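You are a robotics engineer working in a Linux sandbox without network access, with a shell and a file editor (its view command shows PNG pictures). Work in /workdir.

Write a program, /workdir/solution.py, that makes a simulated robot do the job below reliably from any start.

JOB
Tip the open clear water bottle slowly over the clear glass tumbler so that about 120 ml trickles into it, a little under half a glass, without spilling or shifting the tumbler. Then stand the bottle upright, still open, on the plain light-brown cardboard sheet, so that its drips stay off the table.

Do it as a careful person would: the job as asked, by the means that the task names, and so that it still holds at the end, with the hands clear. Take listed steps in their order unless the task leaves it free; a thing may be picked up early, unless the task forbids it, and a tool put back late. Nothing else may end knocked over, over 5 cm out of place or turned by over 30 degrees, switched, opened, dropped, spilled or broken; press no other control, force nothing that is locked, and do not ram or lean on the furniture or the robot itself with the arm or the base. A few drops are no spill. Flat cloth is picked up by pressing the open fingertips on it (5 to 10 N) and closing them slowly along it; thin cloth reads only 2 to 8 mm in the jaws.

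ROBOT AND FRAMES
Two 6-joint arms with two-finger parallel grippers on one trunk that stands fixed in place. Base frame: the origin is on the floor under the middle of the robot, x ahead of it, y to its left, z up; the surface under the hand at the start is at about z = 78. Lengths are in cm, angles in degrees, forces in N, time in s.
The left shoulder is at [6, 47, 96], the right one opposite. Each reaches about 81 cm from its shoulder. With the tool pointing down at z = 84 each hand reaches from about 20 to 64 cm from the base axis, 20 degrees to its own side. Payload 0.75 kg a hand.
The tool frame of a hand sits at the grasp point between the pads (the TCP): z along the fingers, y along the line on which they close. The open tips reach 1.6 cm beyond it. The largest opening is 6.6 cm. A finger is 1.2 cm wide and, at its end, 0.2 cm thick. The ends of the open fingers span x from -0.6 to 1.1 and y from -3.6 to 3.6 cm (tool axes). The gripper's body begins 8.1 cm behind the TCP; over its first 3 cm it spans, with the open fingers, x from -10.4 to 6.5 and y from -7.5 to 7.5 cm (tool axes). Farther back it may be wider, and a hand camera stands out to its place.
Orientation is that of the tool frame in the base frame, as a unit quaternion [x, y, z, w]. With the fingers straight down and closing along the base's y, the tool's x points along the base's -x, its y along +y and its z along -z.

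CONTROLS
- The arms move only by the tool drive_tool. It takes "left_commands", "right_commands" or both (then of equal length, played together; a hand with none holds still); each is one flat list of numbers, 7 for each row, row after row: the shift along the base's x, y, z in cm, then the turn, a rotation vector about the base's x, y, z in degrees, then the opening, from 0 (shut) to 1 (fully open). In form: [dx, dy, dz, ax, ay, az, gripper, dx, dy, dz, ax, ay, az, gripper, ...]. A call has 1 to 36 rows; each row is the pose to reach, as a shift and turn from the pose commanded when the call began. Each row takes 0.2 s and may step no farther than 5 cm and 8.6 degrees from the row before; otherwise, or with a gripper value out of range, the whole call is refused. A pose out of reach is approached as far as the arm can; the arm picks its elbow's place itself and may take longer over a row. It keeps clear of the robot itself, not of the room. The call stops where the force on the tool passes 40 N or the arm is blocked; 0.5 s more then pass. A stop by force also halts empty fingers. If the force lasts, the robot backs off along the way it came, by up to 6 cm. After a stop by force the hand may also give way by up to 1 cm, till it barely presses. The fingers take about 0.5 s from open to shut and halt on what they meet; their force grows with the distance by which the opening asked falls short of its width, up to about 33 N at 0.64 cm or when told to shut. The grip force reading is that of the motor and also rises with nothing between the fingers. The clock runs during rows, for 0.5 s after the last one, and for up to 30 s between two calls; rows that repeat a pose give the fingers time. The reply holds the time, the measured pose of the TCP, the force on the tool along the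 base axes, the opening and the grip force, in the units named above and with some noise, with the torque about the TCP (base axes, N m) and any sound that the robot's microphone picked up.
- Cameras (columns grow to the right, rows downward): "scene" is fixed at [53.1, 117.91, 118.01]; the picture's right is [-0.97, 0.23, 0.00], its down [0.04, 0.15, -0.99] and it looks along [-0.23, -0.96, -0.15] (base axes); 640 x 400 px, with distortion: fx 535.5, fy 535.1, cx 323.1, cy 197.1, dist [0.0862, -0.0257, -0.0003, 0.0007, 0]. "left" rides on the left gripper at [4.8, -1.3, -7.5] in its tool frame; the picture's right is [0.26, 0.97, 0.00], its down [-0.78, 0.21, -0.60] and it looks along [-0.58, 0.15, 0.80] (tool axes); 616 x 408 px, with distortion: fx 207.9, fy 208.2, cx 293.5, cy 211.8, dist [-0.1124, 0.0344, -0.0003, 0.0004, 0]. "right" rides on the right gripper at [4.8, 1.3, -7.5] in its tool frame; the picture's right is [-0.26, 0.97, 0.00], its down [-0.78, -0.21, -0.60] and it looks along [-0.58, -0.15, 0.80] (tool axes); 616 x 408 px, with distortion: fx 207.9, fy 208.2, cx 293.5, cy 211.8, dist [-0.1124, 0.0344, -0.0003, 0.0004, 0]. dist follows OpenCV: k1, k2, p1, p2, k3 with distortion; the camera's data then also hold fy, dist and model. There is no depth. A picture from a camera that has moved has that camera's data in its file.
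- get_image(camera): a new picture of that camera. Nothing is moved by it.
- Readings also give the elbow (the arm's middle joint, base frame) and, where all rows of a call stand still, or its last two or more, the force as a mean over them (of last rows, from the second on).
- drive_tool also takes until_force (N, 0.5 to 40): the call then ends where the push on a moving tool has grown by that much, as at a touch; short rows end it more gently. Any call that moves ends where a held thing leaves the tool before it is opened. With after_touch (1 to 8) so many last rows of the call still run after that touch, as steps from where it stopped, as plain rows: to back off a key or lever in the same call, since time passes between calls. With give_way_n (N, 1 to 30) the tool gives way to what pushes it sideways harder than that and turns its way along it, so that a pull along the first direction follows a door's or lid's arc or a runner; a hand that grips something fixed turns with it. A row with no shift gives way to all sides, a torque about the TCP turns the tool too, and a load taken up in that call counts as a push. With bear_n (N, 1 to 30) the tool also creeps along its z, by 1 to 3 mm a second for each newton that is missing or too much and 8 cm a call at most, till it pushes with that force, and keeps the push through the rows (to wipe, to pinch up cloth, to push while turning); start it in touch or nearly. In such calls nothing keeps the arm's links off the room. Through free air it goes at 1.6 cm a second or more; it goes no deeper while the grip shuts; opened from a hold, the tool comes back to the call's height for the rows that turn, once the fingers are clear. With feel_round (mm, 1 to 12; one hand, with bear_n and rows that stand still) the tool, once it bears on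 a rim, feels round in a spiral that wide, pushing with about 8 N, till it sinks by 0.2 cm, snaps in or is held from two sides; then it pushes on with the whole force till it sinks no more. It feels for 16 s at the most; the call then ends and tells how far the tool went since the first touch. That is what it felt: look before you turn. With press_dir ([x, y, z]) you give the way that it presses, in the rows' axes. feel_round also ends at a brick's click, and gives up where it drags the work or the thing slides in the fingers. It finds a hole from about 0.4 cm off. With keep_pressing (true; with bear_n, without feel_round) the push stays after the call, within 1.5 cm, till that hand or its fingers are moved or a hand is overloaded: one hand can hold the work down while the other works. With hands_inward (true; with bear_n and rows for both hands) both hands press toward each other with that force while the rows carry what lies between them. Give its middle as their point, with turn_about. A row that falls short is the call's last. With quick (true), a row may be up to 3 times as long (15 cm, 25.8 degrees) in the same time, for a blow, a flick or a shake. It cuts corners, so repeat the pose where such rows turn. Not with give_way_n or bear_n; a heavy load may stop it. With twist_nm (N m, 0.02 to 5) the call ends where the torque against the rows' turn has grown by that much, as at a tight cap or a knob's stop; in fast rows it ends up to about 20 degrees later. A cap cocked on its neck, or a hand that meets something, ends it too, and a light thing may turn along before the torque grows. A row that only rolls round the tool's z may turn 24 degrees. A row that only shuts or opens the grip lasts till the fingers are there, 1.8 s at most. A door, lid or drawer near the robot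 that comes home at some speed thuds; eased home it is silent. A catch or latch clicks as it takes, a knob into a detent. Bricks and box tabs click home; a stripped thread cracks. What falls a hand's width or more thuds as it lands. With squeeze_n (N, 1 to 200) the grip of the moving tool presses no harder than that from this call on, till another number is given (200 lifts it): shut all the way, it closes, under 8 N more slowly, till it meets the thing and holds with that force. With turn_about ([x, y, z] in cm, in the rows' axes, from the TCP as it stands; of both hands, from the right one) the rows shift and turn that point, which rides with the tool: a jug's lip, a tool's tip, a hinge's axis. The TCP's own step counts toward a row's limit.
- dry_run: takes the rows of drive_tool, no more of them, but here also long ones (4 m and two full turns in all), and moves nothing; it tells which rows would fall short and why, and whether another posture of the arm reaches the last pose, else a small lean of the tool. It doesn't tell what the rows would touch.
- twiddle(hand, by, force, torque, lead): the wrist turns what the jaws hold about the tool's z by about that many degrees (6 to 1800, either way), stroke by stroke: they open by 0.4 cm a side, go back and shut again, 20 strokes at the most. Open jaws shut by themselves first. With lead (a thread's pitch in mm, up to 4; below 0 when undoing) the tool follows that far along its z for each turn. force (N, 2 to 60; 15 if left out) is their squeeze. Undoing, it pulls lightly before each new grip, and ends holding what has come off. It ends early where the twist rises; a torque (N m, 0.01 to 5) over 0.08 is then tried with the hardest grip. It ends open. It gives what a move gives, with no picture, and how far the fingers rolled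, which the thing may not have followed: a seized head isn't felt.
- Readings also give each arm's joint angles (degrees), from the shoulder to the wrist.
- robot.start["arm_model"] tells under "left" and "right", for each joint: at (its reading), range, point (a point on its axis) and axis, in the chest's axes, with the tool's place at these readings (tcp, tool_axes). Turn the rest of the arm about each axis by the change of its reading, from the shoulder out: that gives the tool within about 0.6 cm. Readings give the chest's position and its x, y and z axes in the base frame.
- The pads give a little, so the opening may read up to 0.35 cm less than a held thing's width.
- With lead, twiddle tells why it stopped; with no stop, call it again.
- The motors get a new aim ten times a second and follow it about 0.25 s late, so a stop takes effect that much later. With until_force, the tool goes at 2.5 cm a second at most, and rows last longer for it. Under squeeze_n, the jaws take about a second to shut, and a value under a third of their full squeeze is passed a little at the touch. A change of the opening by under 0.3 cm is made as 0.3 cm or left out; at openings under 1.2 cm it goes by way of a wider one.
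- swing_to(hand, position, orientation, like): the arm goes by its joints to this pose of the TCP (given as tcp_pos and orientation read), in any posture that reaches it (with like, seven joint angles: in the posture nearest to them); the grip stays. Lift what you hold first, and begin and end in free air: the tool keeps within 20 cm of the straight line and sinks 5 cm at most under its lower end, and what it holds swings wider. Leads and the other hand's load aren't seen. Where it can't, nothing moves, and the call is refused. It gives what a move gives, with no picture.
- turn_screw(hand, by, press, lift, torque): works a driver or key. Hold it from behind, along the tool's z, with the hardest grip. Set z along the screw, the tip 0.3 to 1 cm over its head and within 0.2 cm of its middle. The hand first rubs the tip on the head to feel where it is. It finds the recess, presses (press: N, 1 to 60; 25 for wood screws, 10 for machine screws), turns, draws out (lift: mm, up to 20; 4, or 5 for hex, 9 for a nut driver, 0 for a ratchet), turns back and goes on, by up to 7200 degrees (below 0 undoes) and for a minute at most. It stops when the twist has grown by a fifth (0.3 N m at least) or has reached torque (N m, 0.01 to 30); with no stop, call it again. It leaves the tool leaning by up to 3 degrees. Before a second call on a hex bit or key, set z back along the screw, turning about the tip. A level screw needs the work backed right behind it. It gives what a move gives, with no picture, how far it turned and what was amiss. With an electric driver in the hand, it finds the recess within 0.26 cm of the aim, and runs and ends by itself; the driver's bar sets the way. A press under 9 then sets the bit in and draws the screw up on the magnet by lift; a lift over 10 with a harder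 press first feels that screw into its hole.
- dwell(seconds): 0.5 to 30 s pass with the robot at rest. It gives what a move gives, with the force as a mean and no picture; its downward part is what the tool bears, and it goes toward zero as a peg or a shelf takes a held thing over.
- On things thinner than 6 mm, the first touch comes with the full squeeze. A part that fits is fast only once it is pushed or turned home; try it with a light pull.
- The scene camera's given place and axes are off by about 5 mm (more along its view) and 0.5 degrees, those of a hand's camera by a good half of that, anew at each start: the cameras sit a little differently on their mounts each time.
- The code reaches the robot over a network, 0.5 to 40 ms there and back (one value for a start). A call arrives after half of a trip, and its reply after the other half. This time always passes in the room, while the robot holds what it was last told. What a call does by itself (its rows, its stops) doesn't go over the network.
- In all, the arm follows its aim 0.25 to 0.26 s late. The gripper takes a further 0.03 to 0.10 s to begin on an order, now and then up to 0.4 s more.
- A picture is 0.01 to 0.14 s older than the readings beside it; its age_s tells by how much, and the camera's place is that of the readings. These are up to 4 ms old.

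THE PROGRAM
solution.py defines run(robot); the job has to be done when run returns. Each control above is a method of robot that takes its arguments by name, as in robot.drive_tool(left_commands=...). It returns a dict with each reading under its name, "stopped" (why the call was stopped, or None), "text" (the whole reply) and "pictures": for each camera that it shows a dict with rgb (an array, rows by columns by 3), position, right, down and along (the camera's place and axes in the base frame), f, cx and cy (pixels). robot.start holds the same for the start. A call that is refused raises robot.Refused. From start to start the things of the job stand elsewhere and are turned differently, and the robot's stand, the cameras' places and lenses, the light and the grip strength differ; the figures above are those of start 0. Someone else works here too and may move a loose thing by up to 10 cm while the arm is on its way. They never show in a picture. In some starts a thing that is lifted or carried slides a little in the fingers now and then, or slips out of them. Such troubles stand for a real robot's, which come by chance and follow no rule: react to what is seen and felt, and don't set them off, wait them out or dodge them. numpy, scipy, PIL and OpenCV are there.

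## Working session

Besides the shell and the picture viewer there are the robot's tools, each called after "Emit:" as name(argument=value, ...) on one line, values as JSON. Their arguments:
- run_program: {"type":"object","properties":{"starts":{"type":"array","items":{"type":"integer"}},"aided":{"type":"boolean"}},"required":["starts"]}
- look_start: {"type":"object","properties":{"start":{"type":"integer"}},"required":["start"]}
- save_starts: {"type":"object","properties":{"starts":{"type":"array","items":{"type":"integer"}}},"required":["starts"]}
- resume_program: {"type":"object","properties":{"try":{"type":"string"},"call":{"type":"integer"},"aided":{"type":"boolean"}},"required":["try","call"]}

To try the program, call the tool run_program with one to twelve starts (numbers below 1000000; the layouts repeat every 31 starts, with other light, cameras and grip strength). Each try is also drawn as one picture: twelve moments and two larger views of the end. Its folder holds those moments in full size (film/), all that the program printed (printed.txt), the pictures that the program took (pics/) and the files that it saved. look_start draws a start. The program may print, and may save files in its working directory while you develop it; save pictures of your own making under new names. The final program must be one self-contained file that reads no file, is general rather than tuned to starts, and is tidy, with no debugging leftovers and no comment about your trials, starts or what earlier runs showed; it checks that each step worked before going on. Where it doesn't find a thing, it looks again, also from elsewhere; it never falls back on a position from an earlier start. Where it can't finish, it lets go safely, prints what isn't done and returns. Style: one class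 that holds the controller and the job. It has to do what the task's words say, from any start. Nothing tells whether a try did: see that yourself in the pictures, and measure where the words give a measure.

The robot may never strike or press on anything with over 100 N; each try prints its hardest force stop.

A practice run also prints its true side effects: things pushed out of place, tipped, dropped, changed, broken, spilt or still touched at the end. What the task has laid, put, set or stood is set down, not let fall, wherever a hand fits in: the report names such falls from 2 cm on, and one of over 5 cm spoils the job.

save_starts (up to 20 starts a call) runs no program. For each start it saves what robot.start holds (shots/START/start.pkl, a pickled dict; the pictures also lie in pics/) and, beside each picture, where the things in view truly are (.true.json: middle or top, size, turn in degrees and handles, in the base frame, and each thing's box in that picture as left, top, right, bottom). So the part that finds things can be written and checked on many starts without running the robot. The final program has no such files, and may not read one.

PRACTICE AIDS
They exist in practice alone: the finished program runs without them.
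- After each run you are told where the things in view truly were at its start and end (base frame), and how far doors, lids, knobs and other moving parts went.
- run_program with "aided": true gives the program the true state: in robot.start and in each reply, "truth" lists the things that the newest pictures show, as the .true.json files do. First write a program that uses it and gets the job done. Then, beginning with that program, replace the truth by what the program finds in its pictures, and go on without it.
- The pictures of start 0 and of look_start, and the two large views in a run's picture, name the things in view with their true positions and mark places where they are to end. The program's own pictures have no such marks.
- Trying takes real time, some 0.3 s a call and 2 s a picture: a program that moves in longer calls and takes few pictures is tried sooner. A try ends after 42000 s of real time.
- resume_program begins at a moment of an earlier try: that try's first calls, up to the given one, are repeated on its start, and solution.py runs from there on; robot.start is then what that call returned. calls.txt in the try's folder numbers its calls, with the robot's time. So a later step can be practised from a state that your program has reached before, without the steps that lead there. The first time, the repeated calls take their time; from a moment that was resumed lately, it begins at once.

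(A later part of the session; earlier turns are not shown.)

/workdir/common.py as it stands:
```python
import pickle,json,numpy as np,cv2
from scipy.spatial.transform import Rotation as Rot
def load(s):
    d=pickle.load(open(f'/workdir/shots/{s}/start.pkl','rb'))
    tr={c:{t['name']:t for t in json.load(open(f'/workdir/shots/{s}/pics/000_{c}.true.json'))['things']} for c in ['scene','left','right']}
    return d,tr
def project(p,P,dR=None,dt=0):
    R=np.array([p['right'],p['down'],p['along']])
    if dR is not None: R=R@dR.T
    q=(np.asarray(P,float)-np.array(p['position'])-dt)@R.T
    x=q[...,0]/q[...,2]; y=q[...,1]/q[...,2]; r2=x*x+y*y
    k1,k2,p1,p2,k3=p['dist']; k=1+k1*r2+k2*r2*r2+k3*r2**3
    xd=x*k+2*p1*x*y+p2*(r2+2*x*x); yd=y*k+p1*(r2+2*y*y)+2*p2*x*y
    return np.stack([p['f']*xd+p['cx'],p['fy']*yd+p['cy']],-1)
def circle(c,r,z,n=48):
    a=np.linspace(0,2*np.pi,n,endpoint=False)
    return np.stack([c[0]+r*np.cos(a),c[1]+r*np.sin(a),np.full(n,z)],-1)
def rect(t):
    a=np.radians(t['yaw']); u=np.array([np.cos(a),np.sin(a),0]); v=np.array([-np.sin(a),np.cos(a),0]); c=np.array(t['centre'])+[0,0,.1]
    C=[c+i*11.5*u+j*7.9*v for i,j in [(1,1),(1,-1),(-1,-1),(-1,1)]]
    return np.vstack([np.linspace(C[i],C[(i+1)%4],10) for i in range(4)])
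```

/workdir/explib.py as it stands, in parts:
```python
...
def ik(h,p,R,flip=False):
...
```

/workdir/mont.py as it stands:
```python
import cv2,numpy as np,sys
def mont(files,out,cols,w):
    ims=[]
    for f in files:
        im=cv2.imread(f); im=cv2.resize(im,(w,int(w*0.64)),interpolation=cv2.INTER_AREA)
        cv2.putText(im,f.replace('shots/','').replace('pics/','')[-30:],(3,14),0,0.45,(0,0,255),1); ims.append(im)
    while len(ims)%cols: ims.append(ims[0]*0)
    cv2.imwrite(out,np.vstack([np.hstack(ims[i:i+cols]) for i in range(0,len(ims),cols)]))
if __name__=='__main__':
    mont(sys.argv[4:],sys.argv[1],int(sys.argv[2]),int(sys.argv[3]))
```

```bash
cd /workdir; ls runs; grep -v "^\['" runs/005_start1/printed.txt | cut -c1-200 | sed "s/'name': 'water bottle', //; s/'size': .6.4, 6.4, 21.3., //; s/{'name': 'tumbler.*//" | head -48; grep "^\['" runs/005_start1/printed.txt | cut -c1-420 | sed -n '1p;8p;9p;14p'; ls runs/005_start1/pics/*.png | xargs -n1 basename | tr '\n' ' '
```

```text
003_start1
004_start1
005_start1
[1] obs t=28.7 left [41.01 22.68 89.  ] err [ 0.07  0.04 -1.  ] [0.7 1.4 0.1] q=[34.7, 7.5, 0.0, 119.6, 0.5, 26.6, -0.5] F=[13.0, -8.5, -2.4] gap=6.61 gf=0.0 stop=None
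[2] obs t=29.4 left [41.05 22.67 89.95] err [ 0.11  0.03 -0.05] [-0.   0.   0.5] q=[34.8, 5.9, 0.0, 120.0, -0.1, 26.1, 0.4] F=[12.3, -7.7, -3.7] gap=6.61 gf=0.0 stop=None
[4] lift t=30.9 right [50.94 -0.19 91.77] err [ 0.16  0.15 -0.07] [-0.4  0.3 -0. ] q=[46.2, 37.7, 0.0, 94.2, 0.6, -29.3, -0.6] F=[14.1, 13.5, -13.4] gap=5.63 gf=17.6 stop=None
[5] th0 t=33.4 right [56.75  4.65 93.48] err [-0.03 -0.13  2.28] [ 1.5 -1.7  0.1] q=[48.3, 49.1, 0.0, 69.3, 29.3, -21.0, -25.9] F=[-16.9, -17.5, 1.5] gap=5.63 gf=17.7 stop=None
{'centre': [56.5, 4.2, 94.5], 'yaw': -61.0, 'tilt': 5, 'foot_top_z': [83.6, 105.4]}
[7] th20 t=35.8 right [57.    3.88 89.04] err [-0.18 -0.06  0.15] [-0.2 -0.   0.9] q=[48.8, 52.3, 0.0, 67.9, 46.6, -19.9, -61.2] F=[-13.3, -14.4, 2.3] gap=5.63 gf=17.9 stop=None
{'centre': [56.8, 3.4, 89.9], 'yaw': -60.0, 'tilt': 21, 'foot_top_z': [78.8, 101.1]}
[9] th40 t=38.1 right [57.3   3.66 87.79] err [-0.01  0.02 -0.08] [0.3 0.4 0.8] q=[50.4, 54.7, 0.0, 64.4, 65.9, -23.4, -97.5] F=[-13.4, -16.7, 4.9] gap=5.63 gf=18.3 stop=None
{'centre': [57.0, 3.1, 88.5], 'yaw': -60.0, 'tilt': 40, 'foot_top_z': [78.2, 98.8]}
[11] th55 t=40.2 right [57.19  4.01 87.73] err [ 0.05  0.   -0.04] [-0.1  0.   0.9] q=[52.3, 56.7, 0.0, 60.5, 76.3, -28.6, -121.9] F=[-11.5, -18.0, 3.3] gap=5.65 gf=18.2 stop=None
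{'centre': [56.8, 3.4, 88.2], 'yaw': -57.0, 'tilt': 56, 'foot_top_z': [79.4, 97.0]}
[13] th62 t=41.8 right [57.12  4.08 87.87] err [ 0.03 -0.04  0.  ] [ 0.1 -0.1  0. ] q=[53.3, 57.8, 0.0, 58.3, 80.0, -32.0, -131.6] F=[-12.1, -18.2, 4.4] gap=5.65 gf=17.6 stop=None
{'centre': [56.7, 3.4, 88.3], 'yaw': -56.0, 'tilt': 63, 'foot_top_z': [80.4, 96.2]}
[15] th62 t=42.9 right [57.06  4.15 87.88] err [-0.03  0.03  0.01] [ 0.1 -0.1  0. ] q=[53.4, 57.9, 0.0, 58.2, 80.0, -32.1, -131.6] F=[-14.3, -20.2, 4.1] gap=5.65 gf=17.9 stop=None
{'centre': [56.7, 3.5, 88.3], 'yaw': -56.0, 'tilt': 63, 'foot_top_z': [80.4, 96.2]}
[17] th64.0 t=46.0 right [57.17  4.04 87.91] err [0.02 0.06 0.  ] [-0.2 -0.2  0.2] q=[53.4, 58.1, 0.0, 58.0, 80.4, -32.7, -134.2] F=[-6.4, -11.7, 1.8] gap=5.65 gf=17.6 stop=None
["right joints allow a turn about the tool's z of: [310.0, -40.0]", 'chest position: [0.0, 0.01, 96.01]', 'chest axes: [[1.0, 0.0, -0.0001], [0.0, 1.0, 0.0], [0.0001, 0.0, 1.0]]'] ['left_mean force', 
{'centre': [56.7, 3.4, 88.3], 'yaw': -55.0, 'tilt': 65, 'foot_top_z': [80.7, 95.9]} 
[20] th65.5 t=48.8 right [57.18  3.93 87.91] err [-0.02  0.04 -0.03] [ 0.3 -0.1 -0. ] q=[53.4, 58.1, 0.0, 57.9, 80.4, -33.2, -135.2] F=[-6.0, -11.3, 1.2] gap=5.65 gf=17.3 stop=None
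["right joints allow a turn about the tool's z of: [310.0, -40.0]", 'chest position: [0.0, 0.01, 96.01]', 'chest axes: [[1.0, 0.0, -0.0001], [0.0, 1.0, 0.0], [0.0001, 0.0, 1.0]]'] ['left_mean force', 
{'centre': [56.8, 3.2, 88.3], 'yaw': -55.0, 'tilt': 66, 'foot_top_z': [80.9, 95.7]} 
[23] th67.0 t=51.7 right [57.22  3.8  87.95] err [-0.02 -0.   -0.03] [-0.3  0.2 -0.2] q=[53.5, 58.2, 0.0, 57.5, 81.8, -33.9, -138.2] F=[-10.8, -14.3, 2.7] gap=5.65 gf=17.3 stop=None
["right joints allow a turn about the tool's z of: [310.0, -30.0]", 'chest position: [0.0, 0.01, 96.01]', 'chest axes: [[1.0, 0.0, -0.0001], [0.0, 1.0, 0.0], [0.0001, 0.0, 1.0]]'] ['left_mean force', 
{'centre': [56.8, 3.1, 88.3], 'yaw': -53.0, 'tilt': 68, 'foot_top_z': [81.1, 95.5]} 
[26] th68.5 t=54.5 right [57.25  3.83 88.1 ] err [-0.02  0.11  0.08] [0.6 0.1 0. ] q=[53.6, 58.2, 0.0, 57.5, 80.9, -34.0, -138.1] F=[-4.9, -7.6, 1.2] gap=5.65 gf=18.1 stop=None
["right joints allow a turn about the tool's z of: [310.0, -30.0]", 'chest position: [0.0, 0.01, 96.01]', 'chest axes: [[1.0, 0.0, -0.0001], [0.0, 1.0, 0.0], [0.0001, 0.0, 1.0]]'] ['left_mean force', 
{'centre': [56.8, 3.2, 88.4], 'yaw': -53.0, 'tilt': 69, 'foot_top_z': [81.4, 95.5]} 
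[29] th70.0 t=57.6 right [57.31  3.69 88.1 ] err [0.   0.04 0.04] [ 0.  -0.1  0.2] q=[53.5, 58.3, 0.0, 57.5, 80.7, -34.5, -140.0] F=[-2.6, -0.8, -0.5] gap=5.65 gf=17.6 stop=None
["right joints allow a turn about the tool's z of: [310.0, -30.0]", 'chest position: [0.0, 0.01, 96.01]', 'chest axes: [[1.0, 0.0, -0.0001], [0.0, 1.0, 0.0], [0.0001, 0.0, 1.0]]'] ['left_mean force', 
{'centre': [56.9, 3.0, 88.4], 'yaw': -52.0, 'tilt': 71, 'foot_top_z': [81.7, 95.2]} 
[32] th71.5 t=60.4 right [57.37  3.5  88.03] err [ 0.03 -0.08 -0.33] [-0.2  0.1  0.2] q=[53.6, 58.3, 0.0, 57.6, 80.9, -35.0, -141.6] F=[3.7, 2.2, -1.8] gap=5.65 gf=18.1 stop=None
["right joints allow a turn about the tool's z of: [310.0, -30.0]", 'chest position: [0.0, 0.01, 96.01]', 'chest axes: [[1.0, 0.0, -0.0001], [0.0, 1.0, 0.0], [0.0001, 0.0, 1.0]]'] ['left_mean force', 
{'centre': [56.9, 2.8, 88.4], 'yaw': -50.0, 'tilt': 73, 'foot_top_z': [81.9, 94.9]} 
[35] th73.0 t=63.1 right [57.36  3.37 88.  ] err [-0.01 -0.15 -0.66] [-0.8  0.3  0.2] q=[53.6, 58.4, 0.0, 57.5, 81.7, -35.5, -144.3] F=[-8.2, -12.7, -1.4] gap=5.65 gf=18.4 stop=None
["right joints allow a turn about the tool's z of: [320.0, -30.0]", 'chest position: [0.0, 0.01, 96.01]', 'chest axes: [[1.0, 0.0, -0.0001], [0.0, 1.0, 0.0], [0.0001, 0.0, 1.0]]'] ['left_mean force', 
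{'centre': [56.9, 2.7, 88.3], 'yaw': -46.0, 'tilt': 75, 'foot_top_z': [82.1, 94.5]} 
[38] th74.5 t=65.8 right [57.34  3.41 88.21] err [-0.05 -0.06 -0.75] [-0.7  0.6  0. ] q=[53.8, 58.4, 0.0, 57.0, 82.7, -36.0, -146.4] F=[-6.2, -9.4, -4.3] gap=5.65 gf=18.1 stop=None
["right joints allow a turn about the tool's z of: [320.0, -30.0]", 'chest position: [0.0, 0.01, 96.01]', 'chest axes: [[1.0, 0.0, -0.0001], [0.0, 1.0, 0.0], [0.0001, 0.0, 1.0]]'] ['left_mean force', 
{'centre': [56.9, 2.7, 88.5], 'yaw': -44.0, 'tilt': 76, 'foot_top_z': [82.5, 94.5]} 
[41] th76.0 t=68.6 right [57.45  3.44 88.76] err [ 0.04  0.01 -0.51] [-0.5  0.2 -0.1] q=[53.9, 58.4, 0.0, 56.4, 83.0, -36.7, -148.3] F=[-2.9, -5.7, -6.0] gap=5.65 gf=17.6 stop=None
["right joints allow a turn about the tool's z of: [320.0, -20.0]", 'chest position: [0.0, 0.01, 96.01]', 'chest axes: [[1.0, 0.0, -0.0001], [0.0, 1.0, 0.0], [0.0001, 0.0, 1.0]]'] ['left_mean force', 
{'centre': [57.0, 2.7, 89.1], 'yaw': -43.0, 'tilt': 77, 'foot_top_z': [83.3, 94.8]} 
[44] th77.5 t=71.3 right [57.47  3.48 89.02] err [ 0.04  0.09 -0.55] [0.4 0.1 0.1] q=[53.9, 58.3, 0.0, 56.4, 82.2, -36.9, -148.5] F=[16.0, 19.4, -12.6] gap=5.65 gf=17.9 stop=None
["right joints allow a turn about the tool's z of: [320.0, -20.0]", 'chest position: [0.0, 0.01, 96.01]', 'chest axes: [[1.0, 0.0, -0.0001], [0.0, 1.0, 0.0], [0.0001, 0.0, 1.0]]'] ['left_mean force', 
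{'centre': [57.0, 2.8, 89.3], 'yaw': -43.0, 'tilt': 78, 'foot_top_z': [83.7, 94.9]} 
[47] th79.0 t=74.3 right [57.41  3.31 89.03] err [-0.03 -0.05 -0.85] [-1.   0.3  0.1] q=[54.1, 58.1, 0.0, 56.4, 83.4, -37.6, -152.2] F=[8.4, 10.5, -14.5] gap=5.65 gf=17.9 stop=None
["right joints allow a turn about the tool's z of: [320.0, -20.0]", 'chest position: [0.0, 0.01, 96.01]', 'chest axes: [[1.0, 0.0, -0.0001], [0.0, 1.0, 0.0], [0.0001, 0.0, 1.0]]'] ['left_mean force', 
{'centre': [56.9, 2.6, 89.3], 'yaw': -34.0, 'tilt': 81, 'foot_top_z': [84.1, 94.5]} 
['right_joint angles: [53.4, 57.9, 0.0, 58.2, 80.0, -32.1, -131.6]', 'right_elbow: [23.1, -24.1, 106.88]', "right joints allow a turn about the tool's z of: [300.0, -40.0]", 'chest position: [0.0, 0.01, 96.01]', 'chest axes: [[1.0, 0.0, -0.0001], [0.0, 1.0, 0.0], [0.0001, 0.0, 1.0]]']
037_right.png 041_left.png 044_left.png 047_left.png 049_left.png 051_left.png 054_left.png 056_left.png 058_left.png 059_right.png 062_left.png 063_right.png 065_left.png 066_right.png 069_left.png 070_right.png 072_left.png 073_right.png 076_left.png 077_right.png 079_left.png 080_right.png 083_left.png 084_right.png 086_left.png 087_right.png 090_left.png 091_right.png 093_left.png 094_right.png 097_left.png 098_right.png 100_left.png 101_right.png 103_left.png 106_left.png 108_left.png 110_left.png 113_left.png 114_scene.png 115_right.png 117_left.png 119_left.png 121_left.png 123_left.png 126_left.png 
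```

```bash
cd /workdir; python3 - <<'E'
import pickle
L=pickle.load(open('runs/005_start1/log.pkl','rb'))
for i,r in enumerate(L):
    ex=[l for l in r['text'].split('\n') if not any(l.startswith(k) for k in ['time_s','left_','right_','chest','right joints','left joints'])]
    if ex and i>15: print(i,r.get('time_s'),[e[:110] for e in ex])
print(L[20].keys()); print(L[21].keys())
E
grep "^\[5[03]\]" runs/005_start1/printed.txt | cut -c1-220
cd runs/005_start1/pics; python3 ../../../mont.py ../../../view/a.png 3 616 {041,056,083,090,097,100,113}_left.png {084,101}_right.png
```

```text
16 None ['taken']
18 None ['taken']
19 None ['taken']
21 None ['taken']
22 None ['taken']
24 None ['taken']
25 None ['taken']
27 None ['taken']
28 None ['taken']
30 None ['taken']
31 None ['taken']
33 None ['taken']
34 None ['taken']
36 None ['taken']
37 None ['taken']
39 None ['taken']
40 None ['taken']
42 None ['taken']
43 None ['taken']
45 None ['taken']
46 None ['taken']
48 None ['taken']
49 None ['taken']
51 None ['taken']
52 None ['taken']
53 78.5 ['stops so far: 1, the hardest at 40 N', 'stopped in row 6 (right hand): the force on the tool passed its limit at 40 N (the readings are from after the']
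54 None ['taken']
55 None ['taken']
56 80.3 ['stops so far: 1, the hardest at 40 N']
57 None ['taken']
58 82.2 ['stops so far: 1, the hardest at 40 N']
59 None ['taken']
60 84.5 ['stops so far: 1, the hardest at 40 N']
61 None ['taken']
62 87.1 ['stops so far: 1, the hardest at 40 N']
63 None ['taken']
64 89.4 ['stops so far: 1, the hardest at 40 N']
65 None ['taken']
66 None ['taken']
67 None ['taken']
68 90.6 ['stops so far: 1, the hardest at 40 N']
69 None ['taken']
70 91.3 ['stops so far: 1, the hardest at 40 N']
71 None ['taken']
72 92.8 ['stops so far: 1, the hardest at 40 N']
73 None ['taken']
74 94.1 ['stops so far: 1, the hardest at 40 N']
75 None ['taken']
76 96.5 ['stops so far: 1, the hardest at 40 N']
77 None ['taken']
dict_keys(['stopped', 'text', 'time_s', 'left_tcp_pos', 'left_orientation', 'left_wrist_force', 'left_mean force', 'left_moment', 'left_finger_gap', 'left_gripper_force', 'left_joint angles', 'left_elbow', 'right_tcp_pos', 'right_orientation', 'right_wrist_force', 'right_mean force', 'right_moment', 'right_finger_gap', 'right_gripper_force', 'right_joint angles', 'right_elbow', "right joints allow a turn about the tool's z of", 'chest position', 'chest axes', 'truth', 'pictures'])
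dict_keys(['stopped', 'text', 'taken', 'truth', 'pictures'])
[50] th80.5 t=76.8 right [57.39  3.3  89.27] err [-0.06 -0.04 -0.92] [-0.8  0.5  0. ] q=[54.2, 58.0, 0.0, 56.1, 84.1, -38.0, -154.1] F=[7.2, 7.3, -16.9] gap=5.63 gf=17.8 stop=None
[53] th82.0 t=78.5 right [57.55  3.38 89.9 ] err [ 0.09  0.06 -0.59] [ 0.2  0.6 -0.1] q=[54.2, 58.0, 0.0, 55.4, 84.4, -38.3, -155.3] F=[-1.0, 1.7, -1.5] gap=5.63 gf=17.9 stop=stopped in row 6 (right hand): the force on t
```

View /workdir/view/a.png

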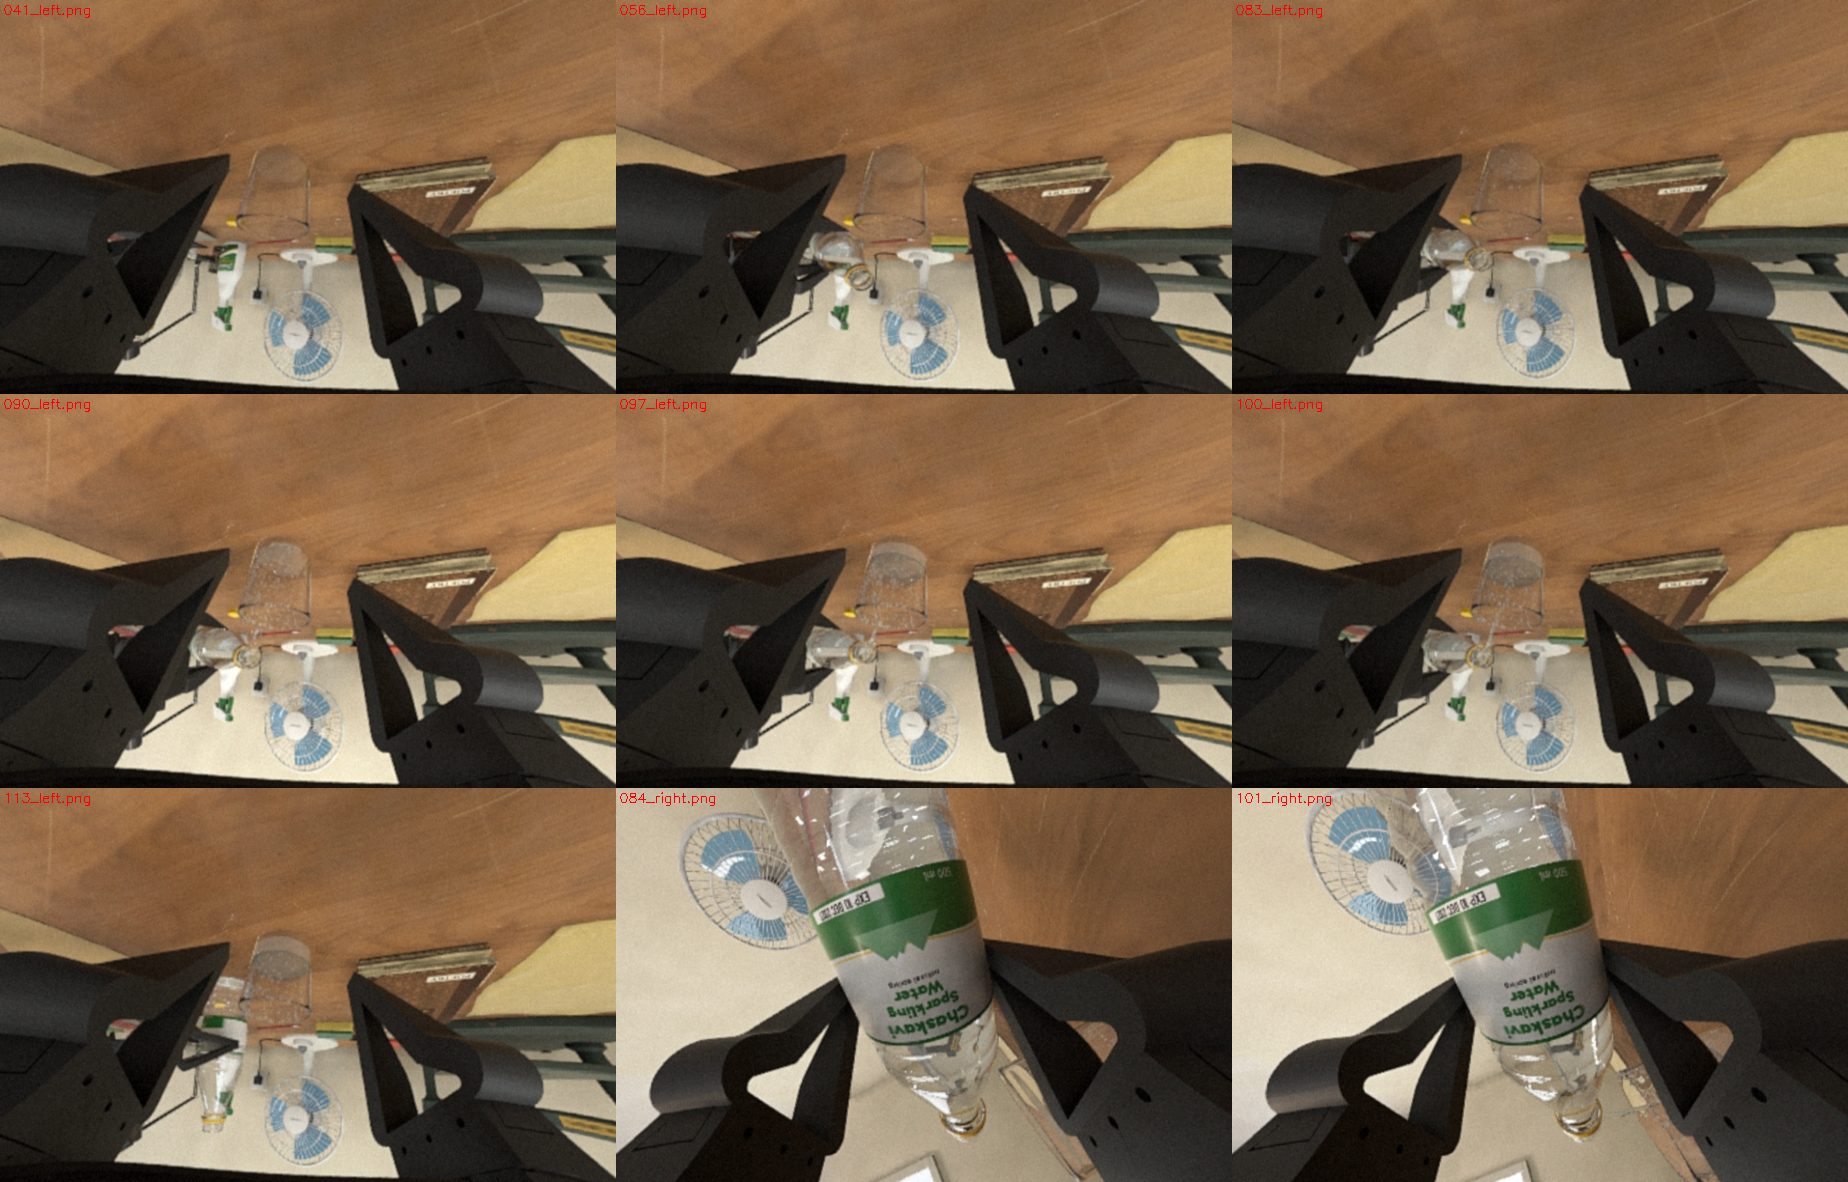

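```bash
cd /workdir; cat > tq.py <<'E'
import pickle,numpy as np,sys
from scipy.spatial.transform import Rotation as Rot
d=pickle.load(open('shots/1/start.pkl','rb'))
def jac(h,q):
    m=d['arm_model'][h]; R=np.eye(3); t=np.zeros(3); ax=[];pt=[]
    for a,p,q0,qi in zip(m['axis'],m['point'],m['at'],q):
        a=np.array(a);p=np.array(p)
        if not a.any(): continue
        ax.append(R@a); pt.append(R@p+t)
        Q=Rot.from_rotvec(a*np.radians(qi-q0)).as_matrix(); t=t+R@(p-Q@p); R=R@Q
    tcp=R@m['tcp']+t
    return np.array([np.r_[np.cross(a,(tcp-p)/100),a] for a,p in zip(ax,pt)])
if __name__=='__main__':
  for f in ['004_start1','005_start1']:
    L=pickle.load(open(f'runs/{f}/log.pkl','rb'))
    for i,r in enumerate(L):
        if 'time_s' in r and i<66 and (f[2]=='5' or i%4==1):
            h='right'; print(i,r[h+'_wrist_force'],np.round(jac(h,r[h+'_joint angles'])@np.r_[r[h+'_wrist_force'],r[h+'_moment']],2))
E
python3 tq.py; python3 - <<'E'
import cv2,numpy as np
P='runs/005_start1/pics/'
ims=[]
for n,(x,y) in [('041',(277,200)),('083',(277,200)),('086',(277,200)),('090',(277,200)),('093',(277,200)),('097',(277,200)),('100',(277,200)),('113',(277,200))]:
    im=cv2.imread(P+n+'_left.png')[y-70:y+90,x-55:x+55]; ims.append(cv2.resize(im,None,fx=2.1,fy=2.1,interpolation=cv2.INTER_CUBIC))
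top=np.hstack(ims)
ims=[cv2.resize(cv2.imread(P+n+'_left.png')[60:340,190:370],(369,574),interpolation=cv2.INTER_CUBIC) for n in ['117','119','121','123','126']]
bot=np.hstack(ims); w=min(top.shape[1],bot.shape[1])
cv2.imwrite('view/a.png',np.vstack([top[:,:w],bot[:,:w]]))
E
```

```text
1 [-0.5, -2.1, -1.0] [-0.39  0.16  0.62 -0.15  0.38  0.01]
5 [-7.9, -5.8, 7.8] [ 0.72 -2.6   1.19 -0.19 -0.71  0.01]
9 [-8.6, -6.3, 3.5] [ 0.97 -1.44  1.59 -0.23 -0.64 -0.  ]
13 [-9.7, -9.0, 6.7] [ 0.36 -2.96  1.3  -0.03 -0.92  0.05]
17 [-9.1, -11.5, 5.8] [-0.77 -2.59  1.69  0.14 -0.91 -0.01]
21 [-9.0, -11.9, 5.4] [-1.06 -2.46  1.69  0.2  -0.81 -0.01]
25 [-10.9, -12.6, 6.6] [-0.53 -3.24  1.42  0.04 -1.04 -0.06]
29 [-7.5, -10.6, 6.3] [-1.19 -3.07  0.78  0.18 -0.76  0.  ]
0 [10.5, 10.0, -15.5] [-0.41  8.56  2.09  0.06  1.79 -0.  ]
1 [9.7, 9.1, -15.9] [-0.46  8.91  2.57  0.11  1.93  0.05]
2 [8.8, 8.9, -16.1] [-0.12  9.13  2.89  0.04  2.05  0.03]
4 [14.1, 13.5, -13.4] [-0.5   8.19  1.19  0.05  2.1  -0.03]
5 [-16.9, -17.5, 1.5] [-0.28 -0.83  3.25  0.25 -0.22 -0.04]
7 [-13.3, -14.4, 2.3] [-0.64 -0.37  2.93  0.35 -0.23 -0.01]
9 [-13.4, -16.7, 4.9] [-1.39 -1.65  2.39  0.5  -0.79  0.08]
11 [-11.5, -18.0, 3.3] [-2.92 -0.58  2.8   0.65 -1.53  0.01]
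13 [-12.1, -18.2, 4.4] [-2.83 -1.37  2.27  0.8  -1.9   0.19]
15 [-14.3, -20.2, 4.1] [-2.67 -0.94  2.93  0.82 -2.06  0.09]
17 [-6.4, -11.7, 1.8] [-2.33 -0.19  1.76  0.59 -1.07  0.12]
20 [-6.0, -11.3, 1.2] [-2.42  0.15  1.86  0.59 -1.11  0.1 ]
23 [-10.8, -14.3, 2.7] [-1.47 -0.49  2.21  0.64 -1.33  0.08]
26 [-4.9, -7.6, 1.2] [-1.07 -0.15  1.16  0.51 -0.54  0.2 ]
29 [-2.6, -0.8, -0.5] [ 0.7   0.39  0.48  0.4  -0.02  0.29]
32 [3.7, 2.2, -1.8] [-0.43  0.92 -0.02  0.28  0.69  0.28]
35 [-8.2, -12.7, -1.4] [-2.    2.2   3.4   0.91 -1.04  0.04]
38 [-6.2, -9.4, -4.3] [-1.31  3.91  3.88  1.   -0.47  0.02]
41 [-2.9, -5.7, -6.0] [-1.08  4.7   3.65  1.01  0.05  0.08]
44 [16.0, 19.4, -12.6] [2.07 7.15 0.86 0.37 3.41 0.23]
47 [8.4, 10.5, -14.5] [1.59 9.37 3.77 0.92 2.72 0.01]
50 [7.2, 7.3, -16.9] [ 0.56 11.26  5.33  1.42  2.4   0.06]
53 [-1.0, 1.7, -1.5] [ 1.14  0.93  0.42  0.05  0.17 -0.01]
56 [1.8, 3.1, 0.8] [ 0.74 -0.87 -1.03 -0.19  0.44  0.09]
58 [2.9, 5.9, 0.6] [ 1.16 -1.06 -1.59 -0.16  0.38  0.21]
60 [16.0, 14.6, -7.0] [-0.12  3.26 -1.23 -0.71  1.28 -0.48]
62 [14.2, 10.9, -10.2] [-1.52  6.04  0.98 -0.12  0.99 -0.29]
64 [14.4, 16.7, -14.2] [0.78 8.81 1.94 0.13 1.82 0.08]
```

View /workdir/view/a.png

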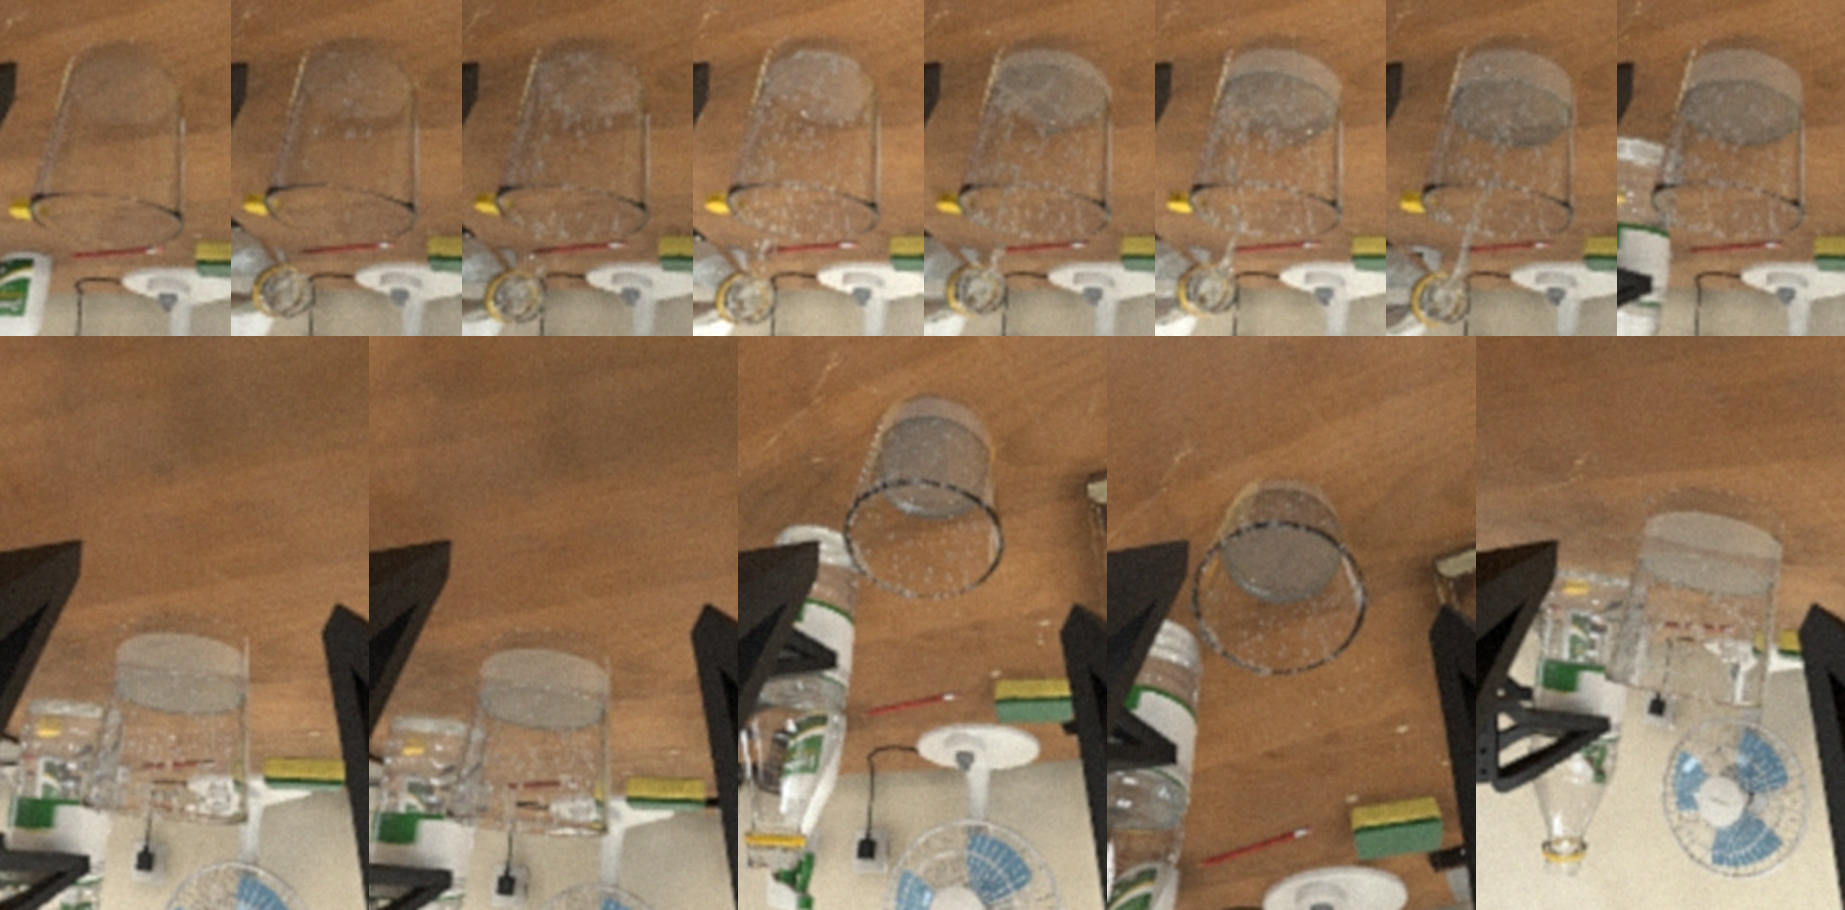

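```bash
cd /workdir
cat > avg.py <<'E'
from common import *
acc=[];acc2=[]
for s in range(40):
    d,tr=load(s); p=d['pictures']['scene']; T=tr['scene']
    for name,R,H,out in [('water bottle',3.2,21.3,acc),('tumbler',3.95,9.2,acc2)]:
        t=T[name]; c=np.array(t['centre']); 
        if 'box' not in t: continue
        prof=[(2.9,0),(3.2,.7),(3.2,13),(1.3,21.3)] if name[0]=='w' else [(3.3,0),(3.95,9.2)]
        uv=np.vstack([project(p,circle(c,r,78+z)) for r,z in prof])
        bx=np.r_[uv.min(0),uv.max(0)]; db=np.array(t['box'])-bx; sh=(db[:2]+db[2:])/2-0.5*0
        v=p['position']-c; el=np.degrees(np.arctan2(v[2],np.hypot(*v[:2]))); dist=np.linalg.norm(v); v[2]=0; v/=np.linalg.norm(v); u=np.cross([0,0,1],v)
        if p['f']/dist<5: continue
        X,Z=np.meshgrid(np.arange(-4.5,4.5,.025),np.arange(22.5,-1.5,-.025))
        if name[0]=='w':
            r=np.interp(Z,[13.5,18.8],[3.1,1.6]); D=np.sqrt(np.maximum(r*r-X*X,0))
        else: D=0*X
        P=np.r_[c[:2],78]+X[...,None]*u+D[...,None]*v+Z[...,None]*[0,0,1]
        q=(project(p,P)+sh).astype(np.float32)
        out.append((el,cv2.remap(p['rgb'],q[...,0],q[...,1],cv2.INTER_CUBIC).astype(float)))
        if name[0]=='w': print(s,round(el),np.round(db[2:]-db[:2],1),end='; ')
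def grid(im):
    im=np.uint8(np.clip(im,0,255))[:,:,::-1].copy()
    for z in range(0,23): y=int((22.5-z)*40); cv2.line(im,(0,y),(14,y),(0,0,255),1); cv2.putText(im,str(z),(15,y+4),0,.4,(0,0,255))
    for x in range(-4,5): cv2.line(im,(180+x*40,945),(180+x*40,960),(0,0,255))
    return im
acc.sort(key=lambda a:a[0]); acc2.sort(key=lambda a:a[0]); print([round(a[0]) for a in acc2])
n=len(acc)//2
cv2.imwrite('view/a.png',np.hstack([grid(np.mean([a[1] for a in acc[:n]],0)),grid(np.mean([a[1] for a in acc[n:]],0)),grid(acc2[-1][1]),grid(acc2[-3][1]),grid(acc2[len(acc2)//2][1])]))
m=np.mean([a[1] for a in acc],0)[:,130:230].mean(1)
g=m[:,1]-(m[:,0]+m[:,2])/2; y=np.minimum(m[:,0],m[:,1])-m[:,2]; z=np.arange(22.5,-1.5,-.025)
print([(round(z[i],1),round(g[i])) for i in range(440,720,4)]); print([(round(z[i],1),round(y[i])) for i in range(100,170,4)])
E
python3 avg.py | sed 's/np.float64//g'
```

```text
4 29 [1.2 0.6]; 6 35 [2.2 3.1]; 7 15 [-0.2 -0. ]; 9 20 [-0.4 -0.8]; 10 30 [ 1.  -1.5]; 11 31 [1.3 0.5]; 14 22 [1.5 1.6]; 15 19 [0.6 1.2]; 17 26 [-0.9 -0.3]; 19 18 [0.8 0.9]; 20 33 [  0.7 -27.1]; 23 26 [-0.3  0.3]; 25 32 [1.8 1.9]; 27 29 [ 0.5 -1.7]; 28 32 [0.3 1. ]; 30 24 [ 1.5 -0.3]; 31 31 [0.9 0.3]; 39 27 [-0.9 -1.3]; [21, 25, 31, 32, 35, 35, 37, 37, 39, 40, 41, 41, 41, 41, 42]
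[((11.5), 4), ((11.4), 6), ((11.3), 9), ((11.2), 11), ((11.1), 11), ((11.0), 9), ((10.9), 7), ((10.8), 6), ((10.7), 6), ((10.6), 6), ((10.5), 6), ((10.4), 5), ((10.3), 4), ((10.2), 4), ((10.1), 4), ((10.0), 5), ((9.9), 5), ((9.8), 4), ((9.7), 4), ((9.6), 4), ((9.5), 4), ((9.4), 4), ((9.3), 3), ((9.2), 3), ((9.1), 2), ((9.0), 2), ((8.9), 2), ((8.8), 2), ((8.7), 1), ((8.6), 1), ((8.5), 2), ((8.4), 3), ((8.3), 4), ((8.2), 7), ((8.1), 10), ((8.0), 13), ((7.9), 16), ((7.8), 18), ((7.7), 21), ((7.6), 22), ((7.5), 24), ((7.4), 25), ((7.3), 26), ((7.2), 26), ((7.1), 26), ((7.0), 26), ((6.9), 26), ((6.8), 25), ((6.7), 26), ((6.6), 26), ((6.5), 24), ((6.4), 21), ((6.3), 16), ((6.2), 11), ((6.1), 6), ((6.0), 3), ((5.9), 1), ((5.8), 0), ((5.7), 0), ((5.6), 0), ((5.5), 0), ((5.4), 0), ((5.3), 0), ((5.2), 0), ((5.1), -1), ((5.0), -1), ((4.9), -1), ((4.8), -2), ((4.7), -2), ((4.6), -2)]
[((20.0), 77), ((19.9), 62), ((19.8), 46), ((19.7), 33), ((19.6), 24), ((19.5), 19), ((19.4), 17), ((19.3), 17), ((19.2), 17), ((19.1), 17), ((19.0), 18), ((18.9), 19), ((18.8), 20), ((18.7), 22), ((18.6), 24), ((18.5), 24), ((18.4), 24), ((18.3), 22)]
```

View /workdir/view/a.png

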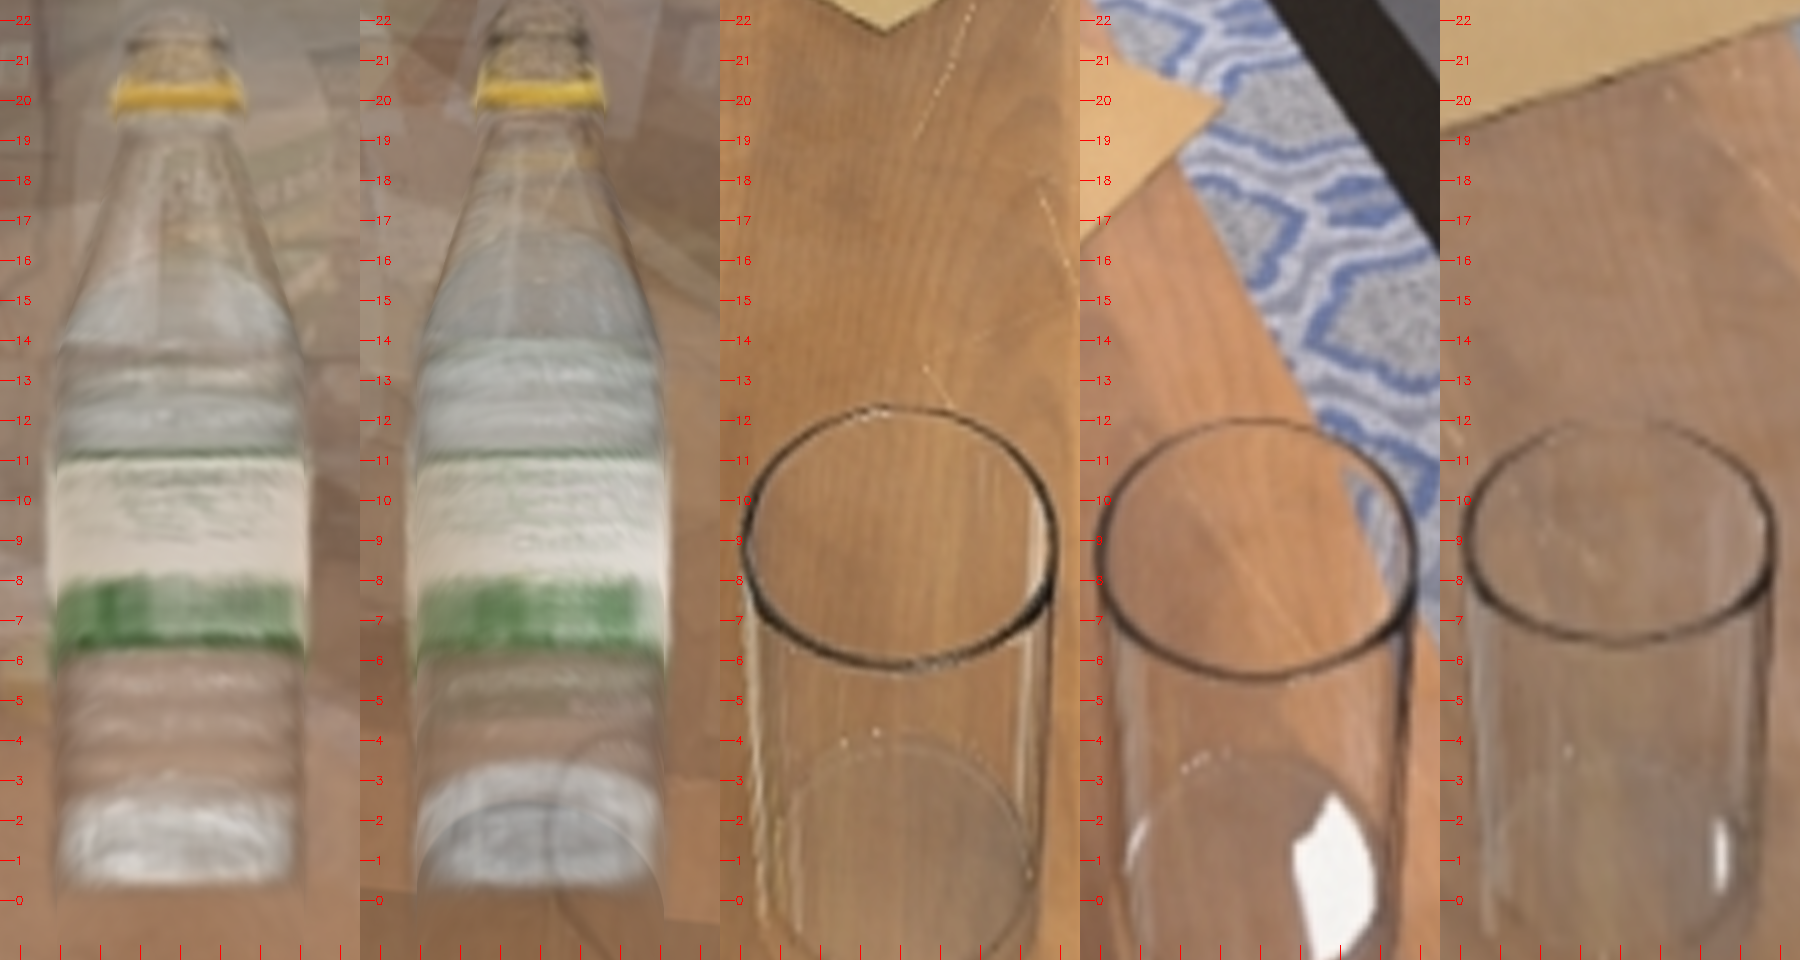

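```bash
cd /workdir; python3 - <<'E'
from common import *
rows=[]
for s in [0,7]:
    d,_=load(s); row=[]
    for h in ['left','right']:
        p=d['pictures'][h]; R=Rot.from_quat(d[h+'_orientation']).as_matrix(); t=np.array(d[h+'_tcp_pos'])
        im=(255*(p['rgb'][:,:,::-1]/255.)**.6).astype(np.uint8)[120:290,150:450]; k=3
        im=cv2.resize(im,None,fx=k,fy=k,interpolation=cv2.INTER_CUBIC)
        for y in (-3.3,3.3):
            for x in (-.6,0,.6):
                for z in (1.6,0,-2):
                    u=(project(p,t+R@[x,y,z])-[150,120]+.5)*k-.5; cv2.circle(im,tuple(np.int32(u)),2,(0,0,255) if z>1 else (255,0,0),-1)
        row.append(im)
    rows.append(np.hstack(row))
cv2.imwrite('view/a.png',np.vstack(rows))
E
```

```text
(no output)
```

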